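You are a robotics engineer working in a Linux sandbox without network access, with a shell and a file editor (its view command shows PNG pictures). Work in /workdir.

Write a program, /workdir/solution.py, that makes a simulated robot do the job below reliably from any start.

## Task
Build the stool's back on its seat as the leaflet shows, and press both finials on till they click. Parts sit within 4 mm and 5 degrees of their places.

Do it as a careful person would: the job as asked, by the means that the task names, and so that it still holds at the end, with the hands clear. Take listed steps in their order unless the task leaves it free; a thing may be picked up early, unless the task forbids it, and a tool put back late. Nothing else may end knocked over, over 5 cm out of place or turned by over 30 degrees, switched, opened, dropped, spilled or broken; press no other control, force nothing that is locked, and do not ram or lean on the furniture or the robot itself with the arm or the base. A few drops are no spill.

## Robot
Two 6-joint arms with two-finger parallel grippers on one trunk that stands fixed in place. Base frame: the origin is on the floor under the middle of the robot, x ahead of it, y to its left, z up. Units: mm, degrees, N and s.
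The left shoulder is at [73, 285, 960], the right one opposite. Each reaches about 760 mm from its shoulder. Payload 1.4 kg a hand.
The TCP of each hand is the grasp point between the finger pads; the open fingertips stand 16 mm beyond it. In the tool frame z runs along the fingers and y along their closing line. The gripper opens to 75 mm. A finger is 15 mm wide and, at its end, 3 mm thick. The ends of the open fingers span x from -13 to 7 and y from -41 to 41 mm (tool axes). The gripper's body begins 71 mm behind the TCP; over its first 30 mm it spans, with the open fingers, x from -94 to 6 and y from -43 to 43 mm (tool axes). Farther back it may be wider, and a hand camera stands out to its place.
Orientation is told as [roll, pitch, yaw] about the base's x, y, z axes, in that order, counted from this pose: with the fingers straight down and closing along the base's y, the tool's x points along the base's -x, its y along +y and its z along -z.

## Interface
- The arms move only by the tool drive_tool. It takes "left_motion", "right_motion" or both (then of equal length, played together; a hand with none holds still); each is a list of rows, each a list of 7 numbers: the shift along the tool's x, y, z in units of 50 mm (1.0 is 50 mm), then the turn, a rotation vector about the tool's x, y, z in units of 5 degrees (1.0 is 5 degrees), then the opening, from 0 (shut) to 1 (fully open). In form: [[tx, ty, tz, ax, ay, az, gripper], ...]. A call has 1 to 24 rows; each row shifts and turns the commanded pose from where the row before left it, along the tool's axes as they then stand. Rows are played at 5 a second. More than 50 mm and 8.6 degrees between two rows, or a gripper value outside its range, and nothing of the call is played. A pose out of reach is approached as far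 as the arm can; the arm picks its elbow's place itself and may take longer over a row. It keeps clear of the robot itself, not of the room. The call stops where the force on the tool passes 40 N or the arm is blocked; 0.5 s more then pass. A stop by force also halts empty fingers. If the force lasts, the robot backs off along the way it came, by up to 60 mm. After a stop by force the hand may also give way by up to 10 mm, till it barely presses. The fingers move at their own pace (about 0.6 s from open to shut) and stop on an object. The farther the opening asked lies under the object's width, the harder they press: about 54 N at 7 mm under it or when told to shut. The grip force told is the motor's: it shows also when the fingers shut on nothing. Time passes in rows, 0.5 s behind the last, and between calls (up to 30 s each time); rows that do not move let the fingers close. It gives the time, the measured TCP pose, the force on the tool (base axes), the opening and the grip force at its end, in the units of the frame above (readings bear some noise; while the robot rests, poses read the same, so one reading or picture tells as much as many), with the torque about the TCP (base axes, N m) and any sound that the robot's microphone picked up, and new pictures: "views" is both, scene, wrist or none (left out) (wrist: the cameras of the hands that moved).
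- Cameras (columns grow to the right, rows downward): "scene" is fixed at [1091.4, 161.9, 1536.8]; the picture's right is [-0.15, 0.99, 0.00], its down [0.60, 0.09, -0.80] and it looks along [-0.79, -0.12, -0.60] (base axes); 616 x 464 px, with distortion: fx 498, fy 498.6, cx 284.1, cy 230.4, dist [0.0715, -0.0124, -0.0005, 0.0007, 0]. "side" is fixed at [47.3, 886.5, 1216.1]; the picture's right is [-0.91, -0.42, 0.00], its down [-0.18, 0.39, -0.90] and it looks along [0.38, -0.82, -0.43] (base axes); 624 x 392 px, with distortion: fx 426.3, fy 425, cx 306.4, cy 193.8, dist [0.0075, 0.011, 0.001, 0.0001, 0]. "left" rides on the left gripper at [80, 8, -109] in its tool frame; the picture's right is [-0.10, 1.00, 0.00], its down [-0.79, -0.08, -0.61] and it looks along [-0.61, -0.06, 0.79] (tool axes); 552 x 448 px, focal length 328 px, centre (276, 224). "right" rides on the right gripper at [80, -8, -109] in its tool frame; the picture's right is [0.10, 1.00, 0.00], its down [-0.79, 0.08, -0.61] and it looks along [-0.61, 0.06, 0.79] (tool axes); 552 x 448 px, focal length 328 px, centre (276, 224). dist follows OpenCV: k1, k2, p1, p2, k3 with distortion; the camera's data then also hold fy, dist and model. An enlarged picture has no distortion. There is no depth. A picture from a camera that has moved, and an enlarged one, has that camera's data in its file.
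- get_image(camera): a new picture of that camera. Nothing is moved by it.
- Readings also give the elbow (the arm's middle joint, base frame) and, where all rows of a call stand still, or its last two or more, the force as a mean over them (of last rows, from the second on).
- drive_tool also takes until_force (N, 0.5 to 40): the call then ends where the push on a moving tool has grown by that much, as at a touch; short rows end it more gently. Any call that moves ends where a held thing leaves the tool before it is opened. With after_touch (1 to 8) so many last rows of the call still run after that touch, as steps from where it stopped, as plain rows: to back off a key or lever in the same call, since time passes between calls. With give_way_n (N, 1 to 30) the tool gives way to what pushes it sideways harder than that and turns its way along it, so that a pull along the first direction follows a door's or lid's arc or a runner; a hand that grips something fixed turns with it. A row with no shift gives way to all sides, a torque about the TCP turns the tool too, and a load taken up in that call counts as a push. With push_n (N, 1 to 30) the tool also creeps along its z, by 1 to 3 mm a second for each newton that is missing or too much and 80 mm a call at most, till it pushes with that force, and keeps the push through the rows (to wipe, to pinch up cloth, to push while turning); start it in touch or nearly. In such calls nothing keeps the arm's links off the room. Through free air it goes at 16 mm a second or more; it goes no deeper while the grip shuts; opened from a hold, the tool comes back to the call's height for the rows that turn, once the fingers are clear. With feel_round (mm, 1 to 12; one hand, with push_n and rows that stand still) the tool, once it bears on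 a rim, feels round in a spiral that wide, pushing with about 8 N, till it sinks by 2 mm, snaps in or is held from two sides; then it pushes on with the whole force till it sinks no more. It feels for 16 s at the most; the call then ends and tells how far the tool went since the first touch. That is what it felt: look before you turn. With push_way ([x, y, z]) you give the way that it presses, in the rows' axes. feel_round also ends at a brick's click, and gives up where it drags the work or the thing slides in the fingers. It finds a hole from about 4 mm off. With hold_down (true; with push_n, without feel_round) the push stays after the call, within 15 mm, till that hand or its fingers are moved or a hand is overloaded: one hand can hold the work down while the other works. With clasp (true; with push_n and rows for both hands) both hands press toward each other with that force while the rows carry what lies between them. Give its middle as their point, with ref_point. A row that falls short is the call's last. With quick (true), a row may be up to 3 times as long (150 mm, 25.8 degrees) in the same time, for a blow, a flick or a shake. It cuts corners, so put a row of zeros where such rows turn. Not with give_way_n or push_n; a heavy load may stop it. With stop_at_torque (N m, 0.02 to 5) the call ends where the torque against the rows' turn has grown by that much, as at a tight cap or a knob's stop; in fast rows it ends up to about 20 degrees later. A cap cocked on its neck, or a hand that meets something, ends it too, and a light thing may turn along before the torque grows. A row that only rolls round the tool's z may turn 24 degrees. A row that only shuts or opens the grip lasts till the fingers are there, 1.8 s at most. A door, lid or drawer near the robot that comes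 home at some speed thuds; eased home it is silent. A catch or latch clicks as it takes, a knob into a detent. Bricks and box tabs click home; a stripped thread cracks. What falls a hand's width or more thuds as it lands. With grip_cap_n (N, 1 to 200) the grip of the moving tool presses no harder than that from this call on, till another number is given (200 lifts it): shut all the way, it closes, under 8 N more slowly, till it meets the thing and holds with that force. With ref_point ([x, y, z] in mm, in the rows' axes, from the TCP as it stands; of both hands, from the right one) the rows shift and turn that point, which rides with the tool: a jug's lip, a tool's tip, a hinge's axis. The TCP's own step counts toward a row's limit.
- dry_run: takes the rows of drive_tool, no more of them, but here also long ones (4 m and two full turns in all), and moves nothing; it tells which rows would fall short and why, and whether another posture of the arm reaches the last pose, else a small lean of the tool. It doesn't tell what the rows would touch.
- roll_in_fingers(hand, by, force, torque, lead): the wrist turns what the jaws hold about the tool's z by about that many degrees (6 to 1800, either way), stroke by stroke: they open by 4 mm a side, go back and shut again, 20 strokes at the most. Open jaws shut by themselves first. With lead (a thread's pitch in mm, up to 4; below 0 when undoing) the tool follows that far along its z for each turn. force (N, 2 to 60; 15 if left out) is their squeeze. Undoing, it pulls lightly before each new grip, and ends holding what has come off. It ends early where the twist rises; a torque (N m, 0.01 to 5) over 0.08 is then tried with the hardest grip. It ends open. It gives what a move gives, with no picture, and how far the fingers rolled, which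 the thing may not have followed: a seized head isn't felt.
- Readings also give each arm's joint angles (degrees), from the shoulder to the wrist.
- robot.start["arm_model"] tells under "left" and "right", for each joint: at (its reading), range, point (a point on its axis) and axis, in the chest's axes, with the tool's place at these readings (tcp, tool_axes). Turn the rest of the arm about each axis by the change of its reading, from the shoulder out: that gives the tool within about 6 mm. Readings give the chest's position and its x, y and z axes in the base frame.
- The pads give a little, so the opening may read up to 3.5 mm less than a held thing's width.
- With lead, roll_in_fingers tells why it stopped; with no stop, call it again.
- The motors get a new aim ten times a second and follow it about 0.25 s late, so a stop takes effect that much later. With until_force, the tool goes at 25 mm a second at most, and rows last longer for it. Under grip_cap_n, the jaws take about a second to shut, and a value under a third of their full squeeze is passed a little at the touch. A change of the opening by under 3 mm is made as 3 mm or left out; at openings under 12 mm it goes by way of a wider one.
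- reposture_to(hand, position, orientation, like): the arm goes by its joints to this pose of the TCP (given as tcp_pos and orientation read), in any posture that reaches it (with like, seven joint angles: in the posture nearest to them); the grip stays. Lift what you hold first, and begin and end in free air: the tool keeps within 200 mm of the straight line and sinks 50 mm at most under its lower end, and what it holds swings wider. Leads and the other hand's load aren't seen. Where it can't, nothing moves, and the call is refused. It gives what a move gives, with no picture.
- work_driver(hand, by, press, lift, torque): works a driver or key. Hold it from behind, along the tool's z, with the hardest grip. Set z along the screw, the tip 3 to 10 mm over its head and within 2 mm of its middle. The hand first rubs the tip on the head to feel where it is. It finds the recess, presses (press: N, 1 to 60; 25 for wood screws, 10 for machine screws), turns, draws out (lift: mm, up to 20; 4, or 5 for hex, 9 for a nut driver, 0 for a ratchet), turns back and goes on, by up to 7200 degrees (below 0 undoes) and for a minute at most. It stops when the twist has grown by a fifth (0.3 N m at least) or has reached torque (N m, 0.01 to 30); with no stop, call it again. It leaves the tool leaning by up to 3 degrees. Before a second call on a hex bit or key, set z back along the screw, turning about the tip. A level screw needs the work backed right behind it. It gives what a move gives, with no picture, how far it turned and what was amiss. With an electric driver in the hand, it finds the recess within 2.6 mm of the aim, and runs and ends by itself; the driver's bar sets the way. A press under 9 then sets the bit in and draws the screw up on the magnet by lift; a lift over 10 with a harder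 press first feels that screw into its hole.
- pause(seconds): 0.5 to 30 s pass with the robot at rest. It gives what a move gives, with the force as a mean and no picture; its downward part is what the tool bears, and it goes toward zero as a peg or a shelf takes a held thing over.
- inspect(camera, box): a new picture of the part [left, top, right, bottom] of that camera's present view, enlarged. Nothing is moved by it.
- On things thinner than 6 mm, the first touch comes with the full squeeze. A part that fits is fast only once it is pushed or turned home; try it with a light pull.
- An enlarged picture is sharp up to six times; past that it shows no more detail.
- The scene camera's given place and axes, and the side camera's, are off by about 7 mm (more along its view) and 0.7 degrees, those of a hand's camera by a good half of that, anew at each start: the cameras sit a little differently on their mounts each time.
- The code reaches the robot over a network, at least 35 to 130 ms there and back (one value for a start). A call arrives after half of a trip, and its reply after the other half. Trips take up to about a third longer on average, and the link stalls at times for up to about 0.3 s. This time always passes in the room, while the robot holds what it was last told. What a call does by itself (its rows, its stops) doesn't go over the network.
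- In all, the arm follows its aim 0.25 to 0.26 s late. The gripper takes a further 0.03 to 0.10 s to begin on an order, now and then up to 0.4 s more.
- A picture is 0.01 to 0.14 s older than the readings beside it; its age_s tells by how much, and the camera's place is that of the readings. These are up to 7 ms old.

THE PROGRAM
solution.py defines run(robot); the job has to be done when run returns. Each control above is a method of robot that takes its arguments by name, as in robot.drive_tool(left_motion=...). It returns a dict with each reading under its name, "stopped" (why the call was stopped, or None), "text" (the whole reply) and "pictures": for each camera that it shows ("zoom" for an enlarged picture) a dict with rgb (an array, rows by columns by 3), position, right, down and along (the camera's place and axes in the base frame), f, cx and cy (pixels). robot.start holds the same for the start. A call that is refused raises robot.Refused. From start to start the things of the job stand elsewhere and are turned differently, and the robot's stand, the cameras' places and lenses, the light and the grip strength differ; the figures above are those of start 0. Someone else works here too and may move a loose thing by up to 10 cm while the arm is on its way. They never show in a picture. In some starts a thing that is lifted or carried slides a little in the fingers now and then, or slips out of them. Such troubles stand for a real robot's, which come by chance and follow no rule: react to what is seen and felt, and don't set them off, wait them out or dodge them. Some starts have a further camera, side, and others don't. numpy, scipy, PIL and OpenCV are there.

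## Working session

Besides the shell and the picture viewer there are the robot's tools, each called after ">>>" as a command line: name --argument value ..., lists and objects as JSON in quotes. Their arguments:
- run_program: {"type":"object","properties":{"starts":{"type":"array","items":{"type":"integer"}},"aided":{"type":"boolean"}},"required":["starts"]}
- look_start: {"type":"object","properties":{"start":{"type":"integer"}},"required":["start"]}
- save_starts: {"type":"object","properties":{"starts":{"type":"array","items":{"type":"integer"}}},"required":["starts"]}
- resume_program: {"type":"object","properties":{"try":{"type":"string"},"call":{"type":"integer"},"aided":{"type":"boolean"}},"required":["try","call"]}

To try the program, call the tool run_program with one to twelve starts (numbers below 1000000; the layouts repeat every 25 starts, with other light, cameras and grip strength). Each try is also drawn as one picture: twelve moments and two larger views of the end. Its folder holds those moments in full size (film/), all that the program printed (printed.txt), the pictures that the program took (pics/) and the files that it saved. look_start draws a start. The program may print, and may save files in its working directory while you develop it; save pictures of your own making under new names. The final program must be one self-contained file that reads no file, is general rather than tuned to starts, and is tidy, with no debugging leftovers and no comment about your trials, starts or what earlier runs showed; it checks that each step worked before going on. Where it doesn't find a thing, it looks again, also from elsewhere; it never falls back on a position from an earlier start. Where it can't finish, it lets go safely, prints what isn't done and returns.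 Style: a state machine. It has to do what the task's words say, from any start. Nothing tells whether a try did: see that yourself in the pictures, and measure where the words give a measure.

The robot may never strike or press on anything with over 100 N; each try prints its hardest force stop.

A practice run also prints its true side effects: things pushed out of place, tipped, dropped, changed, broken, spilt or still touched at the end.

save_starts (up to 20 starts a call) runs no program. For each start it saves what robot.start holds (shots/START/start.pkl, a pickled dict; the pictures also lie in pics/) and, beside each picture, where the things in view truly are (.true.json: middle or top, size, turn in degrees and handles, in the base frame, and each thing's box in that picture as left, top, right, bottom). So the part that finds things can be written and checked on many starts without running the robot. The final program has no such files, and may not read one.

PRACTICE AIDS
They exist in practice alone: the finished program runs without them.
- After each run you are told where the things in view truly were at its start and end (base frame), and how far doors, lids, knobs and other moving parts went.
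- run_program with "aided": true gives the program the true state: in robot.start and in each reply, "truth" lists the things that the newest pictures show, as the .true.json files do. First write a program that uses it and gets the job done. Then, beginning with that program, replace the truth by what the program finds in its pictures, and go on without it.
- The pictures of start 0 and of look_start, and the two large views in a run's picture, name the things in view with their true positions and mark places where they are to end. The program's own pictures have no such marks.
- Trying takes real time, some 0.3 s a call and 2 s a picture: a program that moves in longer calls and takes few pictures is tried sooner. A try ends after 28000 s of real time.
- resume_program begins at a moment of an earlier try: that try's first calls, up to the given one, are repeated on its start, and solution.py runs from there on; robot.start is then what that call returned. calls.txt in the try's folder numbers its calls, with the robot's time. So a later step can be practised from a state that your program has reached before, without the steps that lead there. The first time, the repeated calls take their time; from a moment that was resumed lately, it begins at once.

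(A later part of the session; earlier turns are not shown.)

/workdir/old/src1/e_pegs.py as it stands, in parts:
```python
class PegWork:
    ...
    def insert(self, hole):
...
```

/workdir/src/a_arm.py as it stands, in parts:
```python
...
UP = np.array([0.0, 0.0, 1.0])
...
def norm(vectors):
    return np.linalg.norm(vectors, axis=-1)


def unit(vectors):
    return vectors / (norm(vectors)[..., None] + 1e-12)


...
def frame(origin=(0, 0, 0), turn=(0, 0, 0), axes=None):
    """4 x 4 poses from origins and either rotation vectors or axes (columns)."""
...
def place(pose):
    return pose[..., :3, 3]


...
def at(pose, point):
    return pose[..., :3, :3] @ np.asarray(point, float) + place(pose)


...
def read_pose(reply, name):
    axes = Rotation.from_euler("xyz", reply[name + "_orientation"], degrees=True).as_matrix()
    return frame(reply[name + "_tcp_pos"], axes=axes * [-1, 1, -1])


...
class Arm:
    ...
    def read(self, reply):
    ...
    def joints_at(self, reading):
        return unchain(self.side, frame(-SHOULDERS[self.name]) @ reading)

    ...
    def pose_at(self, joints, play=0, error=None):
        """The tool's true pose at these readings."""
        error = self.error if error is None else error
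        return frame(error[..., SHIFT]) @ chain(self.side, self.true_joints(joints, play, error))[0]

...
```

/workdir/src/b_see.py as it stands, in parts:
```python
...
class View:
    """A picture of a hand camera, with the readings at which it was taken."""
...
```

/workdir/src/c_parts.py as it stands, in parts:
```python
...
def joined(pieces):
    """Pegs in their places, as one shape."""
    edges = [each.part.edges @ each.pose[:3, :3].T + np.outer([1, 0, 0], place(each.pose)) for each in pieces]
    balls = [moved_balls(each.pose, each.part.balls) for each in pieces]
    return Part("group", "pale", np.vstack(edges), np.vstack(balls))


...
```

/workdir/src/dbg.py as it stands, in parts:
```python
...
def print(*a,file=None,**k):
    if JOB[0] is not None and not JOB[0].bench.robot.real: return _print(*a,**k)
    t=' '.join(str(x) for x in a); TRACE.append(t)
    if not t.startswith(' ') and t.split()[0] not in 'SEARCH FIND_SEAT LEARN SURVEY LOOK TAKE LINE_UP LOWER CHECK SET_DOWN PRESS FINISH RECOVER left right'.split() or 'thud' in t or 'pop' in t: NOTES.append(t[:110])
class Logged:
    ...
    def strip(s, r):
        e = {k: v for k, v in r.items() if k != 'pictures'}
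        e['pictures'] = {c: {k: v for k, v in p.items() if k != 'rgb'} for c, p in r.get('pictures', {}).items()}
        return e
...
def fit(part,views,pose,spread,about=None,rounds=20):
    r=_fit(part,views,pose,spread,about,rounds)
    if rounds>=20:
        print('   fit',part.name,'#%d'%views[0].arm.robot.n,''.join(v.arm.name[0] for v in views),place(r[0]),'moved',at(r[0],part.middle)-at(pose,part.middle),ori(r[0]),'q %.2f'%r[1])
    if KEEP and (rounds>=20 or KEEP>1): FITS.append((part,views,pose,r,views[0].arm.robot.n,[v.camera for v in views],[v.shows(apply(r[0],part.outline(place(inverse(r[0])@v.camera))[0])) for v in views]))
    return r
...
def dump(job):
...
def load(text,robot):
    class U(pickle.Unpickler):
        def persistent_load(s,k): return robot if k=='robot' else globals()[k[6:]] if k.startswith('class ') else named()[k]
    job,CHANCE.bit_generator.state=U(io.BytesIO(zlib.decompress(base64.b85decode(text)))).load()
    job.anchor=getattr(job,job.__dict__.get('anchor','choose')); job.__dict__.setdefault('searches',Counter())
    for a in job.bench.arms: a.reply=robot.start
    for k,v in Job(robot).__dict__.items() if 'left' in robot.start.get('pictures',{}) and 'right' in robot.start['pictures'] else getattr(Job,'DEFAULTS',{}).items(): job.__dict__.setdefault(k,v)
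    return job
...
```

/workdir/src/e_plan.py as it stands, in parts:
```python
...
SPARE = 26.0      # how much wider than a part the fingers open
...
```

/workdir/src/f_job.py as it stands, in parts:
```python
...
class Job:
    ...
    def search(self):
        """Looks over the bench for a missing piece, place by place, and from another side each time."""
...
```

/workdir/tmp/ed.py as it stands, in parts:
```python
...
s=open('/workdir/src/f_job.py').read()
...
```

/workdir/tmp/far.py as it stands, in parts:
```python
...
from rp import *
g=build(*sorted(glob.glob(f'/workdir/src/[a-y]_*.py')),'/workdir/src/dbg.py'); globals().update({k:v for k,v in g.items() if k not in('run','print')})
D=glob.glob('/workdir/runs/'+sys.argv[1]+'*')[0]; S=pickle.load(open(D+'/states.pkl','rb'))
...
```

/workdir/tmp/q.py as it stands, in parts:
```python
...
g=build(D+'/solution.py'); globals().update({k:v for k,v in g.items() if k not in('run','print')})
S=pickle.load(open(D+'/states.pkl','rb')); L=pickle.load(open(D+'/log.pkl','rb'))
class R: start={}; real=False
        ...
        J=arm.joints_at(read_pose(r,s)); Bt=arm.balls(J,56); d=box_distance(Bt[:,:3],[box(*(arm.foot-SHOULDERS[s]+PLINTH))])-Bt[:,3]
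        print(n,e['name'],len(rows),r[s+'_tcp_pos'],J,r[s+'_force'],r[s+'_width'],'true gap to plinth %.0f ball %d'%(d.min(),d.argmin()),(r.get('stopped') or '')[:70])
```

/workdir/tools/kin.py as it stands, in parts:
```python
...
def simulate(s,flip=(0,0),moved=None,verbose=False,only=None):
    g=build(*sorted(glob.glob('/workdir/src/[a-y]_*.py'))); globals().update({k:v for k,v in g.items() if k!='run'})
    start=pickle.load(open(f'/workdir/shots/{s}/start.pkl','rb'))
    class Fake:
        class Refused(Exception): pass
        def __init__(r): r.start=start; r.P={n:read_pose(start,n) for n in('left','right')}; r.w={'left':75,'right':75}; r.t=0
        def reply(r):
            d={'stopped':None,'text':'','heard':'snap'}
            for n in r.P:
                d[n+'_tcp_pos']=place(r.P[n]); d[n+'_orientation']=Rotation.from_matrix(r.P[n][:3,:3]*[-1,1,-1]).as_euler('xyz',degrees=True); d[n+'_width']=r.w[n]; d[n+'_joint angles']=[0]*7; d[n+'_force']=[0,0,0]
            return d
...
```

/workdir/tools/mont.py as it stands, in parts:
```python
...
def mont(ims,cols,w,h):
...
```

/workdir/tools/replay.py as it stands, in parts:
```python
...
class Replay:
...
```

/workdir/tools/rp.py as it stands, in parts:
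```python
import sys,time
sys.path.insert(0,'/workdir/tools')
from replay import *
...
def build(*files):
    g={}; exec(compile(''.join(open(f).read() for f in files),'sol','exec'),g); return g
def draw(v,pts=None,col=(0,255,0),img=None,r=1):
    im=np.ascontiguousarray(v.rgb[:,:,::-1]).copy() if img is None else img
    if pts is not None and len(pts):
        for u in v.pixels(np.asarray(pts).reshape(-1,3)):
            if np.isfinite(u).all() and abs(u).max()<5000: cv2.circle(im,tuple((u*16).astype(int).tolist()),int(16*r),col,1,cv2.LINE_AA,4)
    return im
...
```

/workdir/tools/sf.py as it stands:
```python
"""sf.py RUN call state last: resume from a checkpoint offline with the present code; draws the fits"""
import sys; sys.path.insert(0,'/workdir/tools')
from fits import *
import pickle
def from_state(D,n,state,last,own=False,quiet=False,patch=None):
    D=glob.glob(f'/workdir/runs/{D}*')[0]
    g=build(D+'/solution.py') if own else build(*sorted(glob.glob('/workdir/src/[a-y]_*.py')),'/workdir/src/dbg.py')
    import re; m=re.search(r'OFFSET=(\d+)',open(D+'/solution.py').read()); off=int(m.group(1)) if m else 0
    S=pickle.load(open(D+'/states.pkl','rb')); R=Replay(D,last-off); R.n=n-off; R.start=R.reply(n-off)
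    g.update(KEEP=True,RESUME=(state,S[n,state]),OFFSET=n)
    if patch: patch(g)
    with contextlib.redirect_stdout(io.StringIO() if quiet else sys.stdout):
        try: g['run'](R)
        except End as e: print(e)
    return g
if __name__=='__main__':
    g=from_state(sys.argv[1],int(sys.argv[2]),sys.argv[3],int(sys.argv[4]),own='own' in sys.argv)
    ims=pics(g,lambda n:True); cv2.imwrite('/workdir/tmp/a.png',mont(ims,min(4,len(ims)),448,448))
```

```bash
cd /workdir && sed -n 6,16p runs/034_start247/trace.txt | cut -c1-330; rm -f tmp/a.png; python tools/sf.py 034_start247 94 take 107 own | cut -c1-150 | head -3; grep -h "fit group" runs/03[34]_*/trace.txt runs/029*/trace.txt | grep -A0 . > /dev/null; python - <<'E'
import glob,re,numpy as np
A=[]
for f in glob.glob('/workdir/runs/03[34]_*/trace.txt')+glob.glob('/workdir/runs/029_*/trace.txt'):
    T=open(f).read().split('\n')
    for i,l in enumerate(T):
        if l.startswith('TAKE') and 'fit group' in T[i+1]:
            m=re.search(r'#(\d+) (\w) \[.*\] moved \[(.*)\] lean (\S+)@.* yaw (\S+) q (\S+)',T[i+1]); m2=re.search(r'q (\S+)',T[i+2])
            v=np.array(m.group(3).split(),float); A.append((float(m.group(6)),f[14:26],m.group(1),m.group(2),v,m.group(5),m2.group(1)))
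A.sort(key=lambda a:a[0]); print(len(A),np.percentile([a[0] for a in A],[5,25,50]))
for a in A[:14]: print(*a)
print(); A.sort(key=lambda a:-np.linalg.norm(a[4]))
for a in A[:10]: print(*a)
E
```

```text
  boxes [('rack', -42.0, -421.0, 150.0, -229.0)]
   pos [ 125.  -396.3] pos [ 123.7 -254.9] spi [ 123.4 -325.2] spi [ -17.  -324.6] spi [ -17.4 -254.3] spi [  53.2 -324.9] spi [  54.1 -396.3] spi [  53.2 -254.8] rai [ 70.  341.6] -128 fin [ -41.5 -478.2] -2 fin [-118.7 -206.1] -35 early []
TAKE #64 t=96 right spindle no. 7 at [  54.1 -396.3   60.6] cost 5 tilt 54 head 0 -> spindle 6
   fit group #67 r [ 1.6 -0.4 -4.1] moved [ 1.1  0.3 -0.4] lean 0.7@74 yaw -0.1 q 0.73
   fit spindle #67 r [  54.5 -397.2  -22.4] moved [-0.2  0.   0. ] lean 0.8@72 yaw -0.1 q 0.56
   approach right 3 miss [-1.2  0.6 -0.8] bias [ 0.2 -0.3 -0.3  0.  -0.  -0.1]
   grip 200 w 15.5 F [-3.5  0.4  2.4]
LINE_UP #73 t=150 
   tie r px [292.  -3.] by [-0.5 -1.6 -2.2] total [-0.5 -1.6 -2.2]
   tie l px [277.  69.] by [-0.4  0.5 -1.1] total [-0.4  0.5 -1.1]
   fit spindle #80 r [ 87.3 103.   23.6] moved [ 0.9  1.3 -3.9] lean 0.6@-107 yaw 44.6 q 0.89
TAKE #94 t=0 right spindle no. 5 at [ -17.4 -254.3   60.6] cost 7 tilt 50 head -45 -> spindle 5
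   fit group #97 r [  1.7 -11.7   1. ] moved [18.6 -8.   0.5] lean 0.7@6 yaw 3.1 q 0.55
   fit spindle #97 r [  -3.6 -267.   -21.6] moved [-0.9 -0.2 -0. ] lean 1.0@14 yaw 3.1 q 0.68
287 [0.63 0.7  0.76]
0.55 034_start247 97 r [18.6 -8.   0.5] 3.1 0.68
0.55 034_start226 136 r [-0.5  0.  -0.7] -0.2 0.62
0.57 034_start239 126 r [ 1.3 -0.9 -2.4] -0.6 0.64
0.58 034_start230 117 l [2.7 3.4 8.6] -0.5 0.70
0.58 033_start214 125 r [ 3.4  0.  -1.6] -0.6 0.74
0.59 034_start231 89 r [ 0.1 -1.2 -4.1] -0.8 0.76
0.59 034_start226 215 r [ 1.4 -0.8  0.8] -0.7 0.54
0.6 033_start218 174 r [ 3.8 -1.7 -0.4] -0.8 0.53
0.6 034_start236 120 r [ 3.5 -3.   1.1] -0.9 0.90
0.6 033_start212 98 r [ 2.3 -1.8 -5.1] -0.3 0.77
0.6 034_start224 67 r [ 0.4  2.5 -4.7] -0.1 0.78
0.61 029_start206 91 r [-0.5 -0.4 -2.6] -0.7 0.78
0.62 033_start213 149 r [ 0.3  0.6 -0.4] -0.5 0.76
0.63 033_start213 89 l [1.7 0.3 7.6] 0.2 0.53

0.55 034_start247 97 r [18.6 -8.   0.5] 3.1 0.68
0.82 029_start205 259 l [7.6 7.1 9.1] -0.1 0.76
0.79 029_start207 227 l [12.1  2.4  6. ] -1.1 0.69
0.82 029_start209 246 l [11.5  5.7  1.5] -1.1 0.74
0.87 029_start210 210 l [9.  5.6 6.2] 0.1 0.82
0.76 029_start208 283 r [10.3  5.7 -2.4] -0.2 0.77
0.85 033_start220 236 l [7.6 5.5 6.9] 0.4 0.79
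0.67 029_start209 72 l [9.1 6.9 1.8] 1.1 0.86
0.78 034_start270 235 l [7.5 3.8 7.9] -0.4 0.73
0.84 029_start202 237 l [5.2 5.6 8.5] -0.4 0.76
```

View /workdir/tmp/a.png

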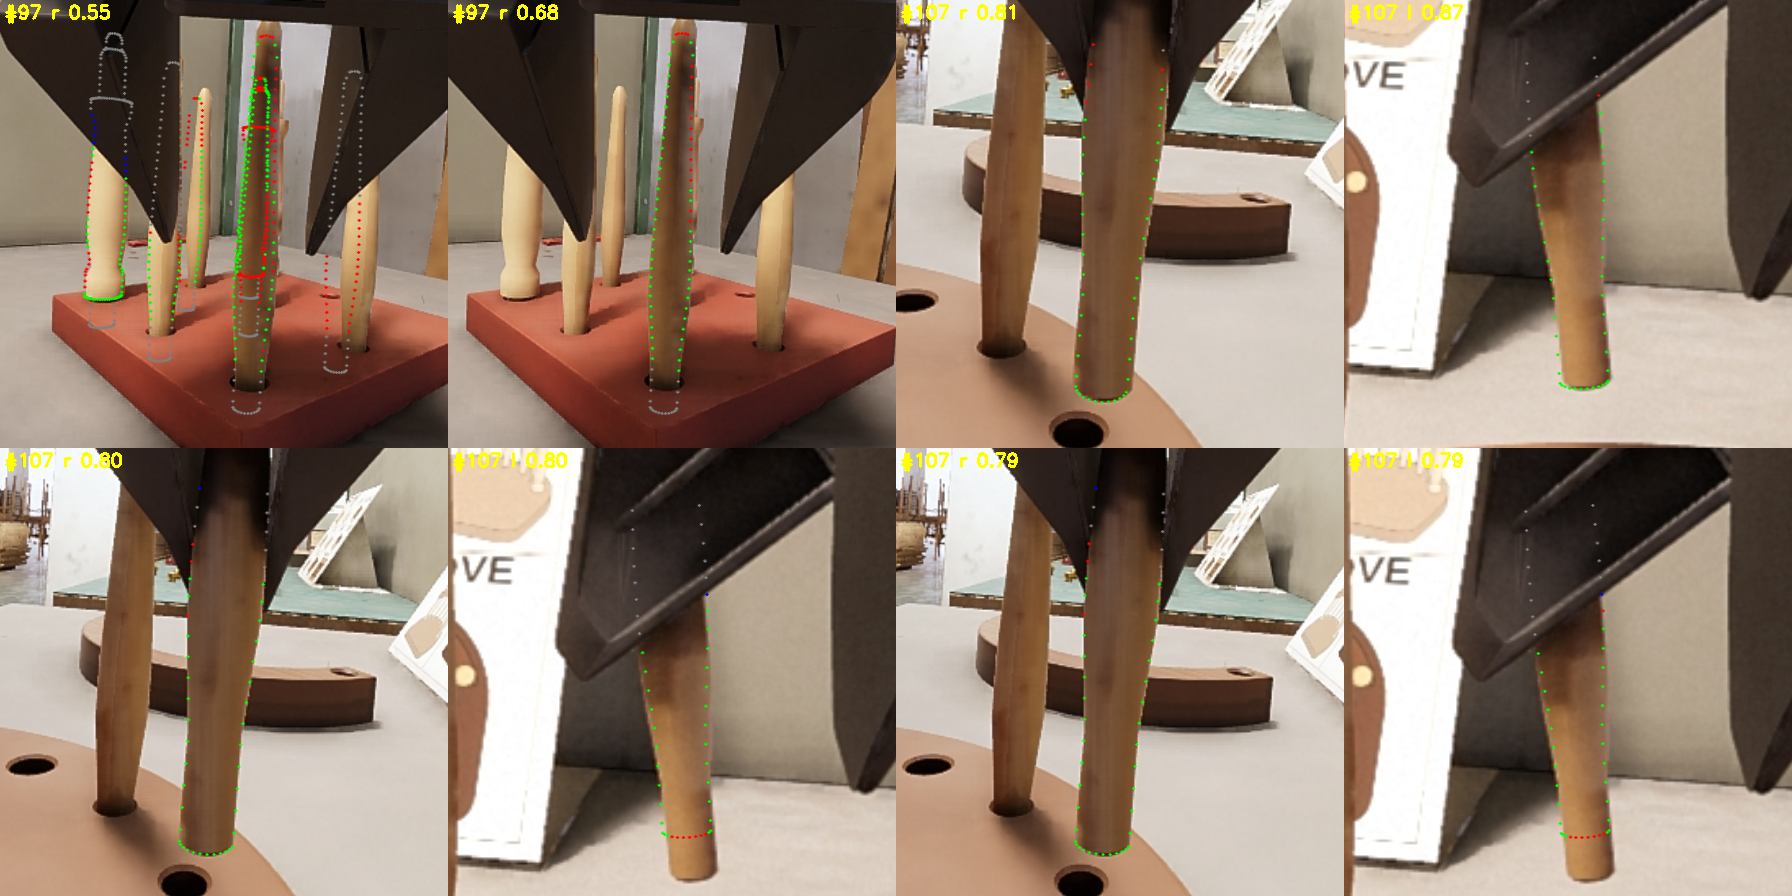

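```bash
cd /workdir && cat > tmp/grp.py <<'E'
import sys,glob,pickle,time,re; sys.path.insert(0,'/workdir/tools')
from rp import *
g=build(*sorted(glob.glob(f'/workdir/src/[a-y]_*.py')),'/workdir/src/dbg.py'); globals().update({k:v for k,v in g.items() if k not in('run','print')}); fit=g['_fit']
np.set_printoptions(precision=1,suppress=True,linewidth=200)
class R0: start={}; real=False
out=[]
for D in sorted(glob.glob('/workdir/runs/034_*')+glob.glob('/workdir/runs/033_*'))[int(sys.argv[1])::2]:
    S=pickle.load(open(D+'/states.pkl','rb')); Rp=Replay(D); T=open(D+'/trace.txt').read().split('\n')
    for i,l in enumerate(T):
        if not(l.startswith('TAKE') and 'fit group' in T[i+1]): continue
        n0=int(re.search(r'#(\d+)',l).group(1)); n=int(re.search(r'#(\d+)',T[i+1]).group(1))
        job=load(S[n0,'take'],R0); arm=job.move.arm; piece=job.piece; arm.opening=piece.part.width+SPARE
        for k in range(n0+1,n):
            r=Rp.log[k].get('reply',{})
            for a in job.bench.arms:
                if a.name+'_tcp_pos' in r: a.read(r)
        group=[e for e in job.loose if e.racked]
        view=View(arm,Rp.reply(n)['pictures'][arm.name],job.space,[e.name for e in group])
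        ways=np.array([place(e.pose)-place(view.camera) for e in group])*[1,1,0]
        hid=((norm(np.cross(unit(ways)[:,None],ways))<16)&(norm(ways)[:,None]>norm(ways))).any(1)
        res=[]
        for G in (group,[e for e,h in zip(group,hid) if not h or e is piece]):
            about=frame(at(piece.pose,piece.part.middle))
            P,q=fit(joined(G),[view],np.eye(4),[6,6,2.5,.3,.3,.7],about); P=P@piece.pose
            P,q2=fit(piece.part,[view],P,[.8,.8,.3,.4,.4,0])
            res.append((at(P,piece.part.middle)-place(about),q,q2))
            if not hid.any(): res.append(res[0]); break
        d=norm(res[0][0]-res[1][0]); out.append((d,hid.sum(),res[0][1],res[1][1],res[0][2],res[1][2]))
        if d>3: print(D[14:],n,arm.name,len(group),hid.sum(),*['%s %.2f %.2f'%r for r in res],flush=True)
o=np.array(out); o=o[o[:,1]>0]; print(len(out),len(o),np.percentile(o[:,0],[50,90]),(o[:,2:].mean(0)*100))
E
(OMP_NUM_THREADS=1 python tmp/grp.py 0 > tmp/g0.txt 2>&1 &); OMP_NUM_THREADS=1 python tmp/grp.py 1; sleep 10; cat tmp/g0.txt; python - <<'E'
import glob,re,numpy as np
A=[]
for f in glob.glob('/workdir/runs/03[34]_*/trace.txt')+glob.glob('/workdir/runs/029_*/trace.txt'):
    T=open(f).read().split('\n')
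    for i,l in enumerate(T):
        if l.startswith('LINE_UP') and re.search(r'fit (spindle|post) #\d+ [lr] ',T[i+3]):
            z=[float(re.search(r'\[([^\]]*)\]',T[i+k]).group(1).split()[2]) for k in (3,4)]; A.append(z[1]-z[0])
print(len(A),np.sort(A)[[0,1,2,3,-4,-3,-2,-1]],np.percentile(A,[5,50,95]))
E
```

```text
033_start215 67 right 8 4 [ 2.5  2.2 -4.3] 0.74 0.81 [ 2.4  2.2 -0.6] 0.80 0.82
033_start215 172 right 4 1 [-0. -1.  0.] 0.70 0.66 [ 5.1 -1.2  3.9] 0.78 0.71
033_start217 120 right 6 3 [3.1 2.8 1. ] 0.82 0.88 [-1.9  3.3  2.6] 0.85 0.90
033_start219 97 right 7 3 [ 0.2  0.2 -2.9] 0.72 0.61 [-1.1 -0.2 -6.4] 0.82 0.68
033_start223 97 right 7 3 [ 6.   1.9 -2.4] 0.74 0.82 [ 3.1  1.1 -3.2] 0.82 0.81
033_start223 150 right 5 1 [ 6.3 -1.5 -4.2] 0.75 0.60 [11.5  3.1 -2.1] 0.80 0.79
034_start226 238 right 4 1 [-1.5  1.4  0.9] 0.69 0.69 [4.1 0.4 0.5] 0.76 0.73
034_start231 118 right 6 2 [ 3.8 -4.  -0.5] 0.67 0.81 [ 7.9 -4.  -0.5] 0.89 0.84
034_start231 143 right 5 2 [ 1.8 -2.2  0.7] 0.70 0.71 [ 4.9 -3.2  0.9] 0.84 0.71
034_start239 181 right 5 1 [ 0.9  1.4 -2.1] 0.84 0.85 [ 4.4  1.3 -1.9] 0.87 0.85
034_start239 208 right 4 1 [ 6.4  0.4 -0.2] 0.70 0.60 [ 3.3 -0.2  0.2] 0.81 0.59
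96 52 [1.1 3.8] [72.4 83.  73.7 75.5]
033_start212 133 right 6 2 [ 4.  -6.4 -3.3] 0.81 0.82 [ 8.8 -6.4  0.2] 0.88 0.85
033_start214 125 right 8 4 [ 4.8  1.6 -2.2] 0.59 0.74 [ 1.9  1.  -3.6] 0.75 0.75
033_start216 67 right 8 3 [-1.8 -0.4 -3.5] 0.72 0.65 [-4.6 -1.4 -2.8] 0.81 0.56
033_start216 116 right 6 2 [ 1.6 -3.3  0.1] 0.72 0.83 [ 5.5 -3.4  2.5] 0.90 0.84
033_start218 95 right 7 3 [ 3.9 -1.  -0.8] 0.64 0.56 [ 1.3 -1.9 -2.7] 0.74 0.59
033_start220 155 right 5 1 [-0.8 -0.5 -3.4] 0.84 0.76 [ 0.3 -0.1 -0.6] 0.84 0.73
034_start224 160 right 5 1 [ 1.  -1.4 -3.8] 0.75 0.62 [-0.9 -0.2 -1.2] 0.86 0.81
034_start230 117 left 8 3 [4.4 0.6 6.2] 0.57 0.80 [4.1 1.  9.2] 0.64 0.73
034_start236 95 right 7 3 [-0.3  1.6 -3.1] 0.68 0.54 [-2.9  1.3 -4.8] 0.71 0.55
034_start240 143 right 5 2 [ 6.4 -3.  -2.1] 0.70 0.80 [ 4.4 -2.4  0.9] 0.76 0.78
034_start240 167 right 4 1 [ 1.3 -4.7  0.2] 0.75 0.81 [ 5.4 -4.4  1.5] 0.81 0.76
034_start245 69 left 8 4 [6.  0.8 8.1] 0.66 0.75 [ 8.7 -2.6  7.2] 0.79 0.78
034_start247 207 right 5 1 [ 0.9 -3.   3. ] 0.73 0.83 [-2.   1.2  0.8] 0.76 0.83
96 55 [1.1 3.6] [70.9 80.7 75.1 75.2]
288 [-7.2 -6.2 -6.  -5.6  3.5  3.7  4.5 12.1] [-4.1  -0.45  1.93]
```

```bash
cd /workdir && cat > tmp/grp.py <<'E'
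import sys,glob,pickle,time,re; sys.path.insert(0,'/workdir/tools')
from rp import *
g=build(*sorted(glob.glob(f'/workdir/src/[a-y]_*.py')),'/workdir/src/dbg.py'); globals().update({k:v for k,v in g.items() if k not in('run','print')}); fit=g['_fit']
np.set_printoptions(precision=1,suppress=True,linewidth=200)
class R0: start={}; real=False
out=[]
for D in sorted(glob.glob('/workdir/runs/034_*')+glob.glob('/workdir/runs/033_*'))[int(sys.argv[1])::2]:
    S=pickle.load(open(D+'/states.pkl','rb')); Rp=Replay(D); T=open(D+'/trace.txt').read().split('\n')
    for i,l in enumerate(T):
        if not(l.startswith('TAKE') and 'fit group' in T[i+1]): continue
        n0=int(re.search(r'#(\d+)',l).group(1)); n=int(re.search(r'#(\d+)',T[i+1]).group(1))
        nl=min(k for k,s in S if s=='lower' and k>n0); ih=load(S[nl,'lower'],R0).in_hand
        job=load(S[n0,'take'],R0); arm=job.move.arm; piece=job.piece; arm.opening=piece.part.width+SPARE
        for k in range(n0+1,n):
            r=Rp.log[k].get('reply',{})
            for a in job.bench.arms:
                if a.name+'_tcp_pos' in r: a.read(r)
        group=[e for e in job.loose if e.racked]
        view=View(arm,Rp.reply(n)['pictures'][arm.name],job.space,[e.name for e in group])
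        ways=np.array([place(e.pose)-place(view.camera) for e in group])*[1,1,0]
        hid=((norm(np.cross(unit(ways)[:,None],ways))<16)&(norm(ways)[:,None]>norm(ways))).any(1)
        k=n+1
        while Rp.log[k]['kw'][arm.name+'_motion'][0][6]>0: k+=1
        H=arm.pose_at(arm.joints_at(read_pose(Rp.log[k]['reply'],arm.name))); true=at(H@ih,piece.part.middle)
        fw=unit(H[:3,2]*[1,1,0]); B=np.array([fw,np.cross(UP,fw),UP]); res=[]
        G2=[e for e,h in zip(group,hid) if not h or e is piece]
        for G,sp in ((group,[6,6,2.5,.3,.3,.7]),(G2,[6,6,2.5,.3,.3,.7]),(G2,[4,4,2.5,.3,.3,.5])):
            about=frame(at(piece.pose,piece.part.middle))
            P,q=fit(joined(G),[view],np.eye(4),sp,about); P=P@piece.pose
            P,q2=fit(piece.part,[view],P,[.8,.8,.3,.4,.4,0])
            res.append(B@(at(P,piece.part.middle)-true))
        res.append(B@(place(about)-true))
        out.append((D[14:],n,len(group),hid.sum(),np.array(res)))
pickle.dump(out,open('/workdir/tmp/grp%s.pkl'%sys.argv[1],'wb'))
E
(OMP_NUM_THREADS=1 python tmp/grp.py 0 > tmp/g0.txt 2>&1 &); OMP_NUM_THREADS=1 python tmp/grp.py 1; sleep 20; cat tmp/g0.txt; python - <<'E'
import pickle,numpy as np
np.set_printoptions(precision=1,suppress=True,linewidth=200)
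o=pickle.load(open('/workdir/tmp/grp0.pkl','rb'))+pickle.load(open('/workdir/tmp/grp1.pkl','rb'))
for name,sel in(('hidden',lambda e:e[3]>0),('none',lambda e:e[3]==0)):
    A=np.array([e[4] for e in o if sel(e) and e[1]!=97 or 0]); print(name,len(A)); print(A.mean(0)); print(A.std(0)); print(abs(A).max(0))
print([e for e in o if '247' in e[0] and e[1]==97])
E
```

```text
hidden 103
[[-0.9  1.1  0.3]
 [-0.9  1.1  0.5]
 [-1.2  1.1  0.3]
 [-2.9  1.1  1.2]]
[[2.1 1.5 1.7]
 [2.2 1.6 1.6]
 [2.2 1.7 1.7]
 [2.6 2.5 2.7]]
[[7.1 4.4 4.3]
 [7.2 8.4 4. ]
 [6.7 8.1 5.9]
 [8.7 6.3 9.6]]
none 85
[[-1.2  0.4  0.3]
 [-1.2  0.4  0.3]
 [-1.4  0.4  0.2]
 [-3.7  0.3 -0.1]]
[[2.3 1.3 3.2]
 [2.3 1.3 3.2]
 [2.1 1.3 3.2]
 [2.6 2.9 4. ]]
[[11.8  3.5 21.6]
 [ 9.   3.5 21.3]
 [ 9.   3.6 21.3]
 [10.5  8.5 21.4]]
[('034_start247', 97, 7, np.int64(2), array([[-12.6,   1.2,  -9.4],
       [ -9.9,   1.3, -10.7],
       [ -9.7,   1.1, -10.6],
       [-11.1,   0.3, -13.7]]))]
```

```bash
cd /workdir && rm -f tmp/a.png; grep -n "^SEARCH\|^LOOK\|fit finial.*q 0.[0-6]" runs/034_start242/trace.txt | sed -n 1,60p | cut -c1-130 | tail -42; python - <<'E'
import sys; sys.path.insert(0,'/workdir/tools')
from sf import *
ims=[]
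for n,last in((64,70),(92,98),(104,110),(498,504)):
    g=from_state('034_start242',n,'look',last,own=True,quiet=True)
    for part,views,pose,r,k,cams,shown in g['FITS'][:2]:
        v=views[0]; im=draw(v,g['at'](r[0],part.middle)[None],(0,0,255),r=25); ims.append((im[::-1,::-1].copy(),'%d %.2f'%(k,r[1])))
cv2.imwrite('/workdir/tmp/a.png',mont(ims,4,460,374))
E
```

```text
8:LOOK #64 t=95 
9:   fit finial #70 l [222.   79.  -17.2] moved [-4.6 -3.2  0. ] lean 79.0@23 yaw 23.3 q 0.46
10:   fit finial #70 l [226.5  72.8 -17.2] moved [-4.5 -2.8  0. ] lean 79.0@13 yaw 13.9 q 0.43
13:SEARCH #71 t=151 
14:SEARCH #74 t=154 
15:SEARCH #77 t=163 
16:LOOK #80 t=172 
17:   fit finial #86 r [ 195.4 -492.5    6.3] moved [0. 0. 0.] lean 151.1@0 yaw 180.0 q 0.00
18:   fit finial #86 r [ 214.  -476.6    6.3] moved [0. 0. 0.] lean 151.1@0 yaw 180.0 q 0.00
19:SEARCH #86 t=185 
20:SEARCH #89 t=194 
21:LOOK #92 t=207 
22:   fit finial #98 l [241.9  76.    6.3] moved [-3.4 -3.5  0. ] lean 151.1@166 yaw -13.8 q 0.42
23:   fit finial #98 l [255.9  60.4   6.3] moved [-1.6 -1.   0. ] lean 151.1@162 yaw -17.3 q 0.51
24:SEARCH #98 t=224 
25:SEARCH #101 t=244 
26:LOOK #104 t=251 
27:   fit finial #110 l [211.7 393.9 -17.2] moved [-2.2  1.5  0. ] lean 79.0@-91 yaw -91.5 q 0.51
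28:   fit finial #110 l [215.6 377.9 -17.2] moved [-1.8 -1.5  0. ] lean 79.0@-90 yaw -90.1 q 0.39
238:LOOK #359 t=839 
246:LOOK #381 t=889 
272:LOOK #415 t=959 
282:LOOK #437 t=1027 
349:LOOK #498 t=1160 
350:   fit finial #504 l [204.9 482.6 -17.2] moved [-1.8  0.2  0. ] lean 79.0@83 yaw 83.1 q 0.20
351:   fit finial #504 l [224.5 441.9 -17.2] moved [0.3 0.2 0. ] lean 79.0@84 yaw 84.3 q 0.18
354:SEARCH #505 t=1187 
355:SEARCH #508 t=1191 
356:SEARCH #511 t=1200 
357:SEARCH #514 t=1204 
358:SEARCH #519 t=1222 
359:SEARCH #522 t=1228 
360:SEARCH #525 t=1240 
361:SEARCH #528 t=1254 
362:SEARCH #531 t=1268 
363:LOOK #534 t=1276 
373:LOOK #556 t=1347 
383:LOOK #582 t=1417 
```

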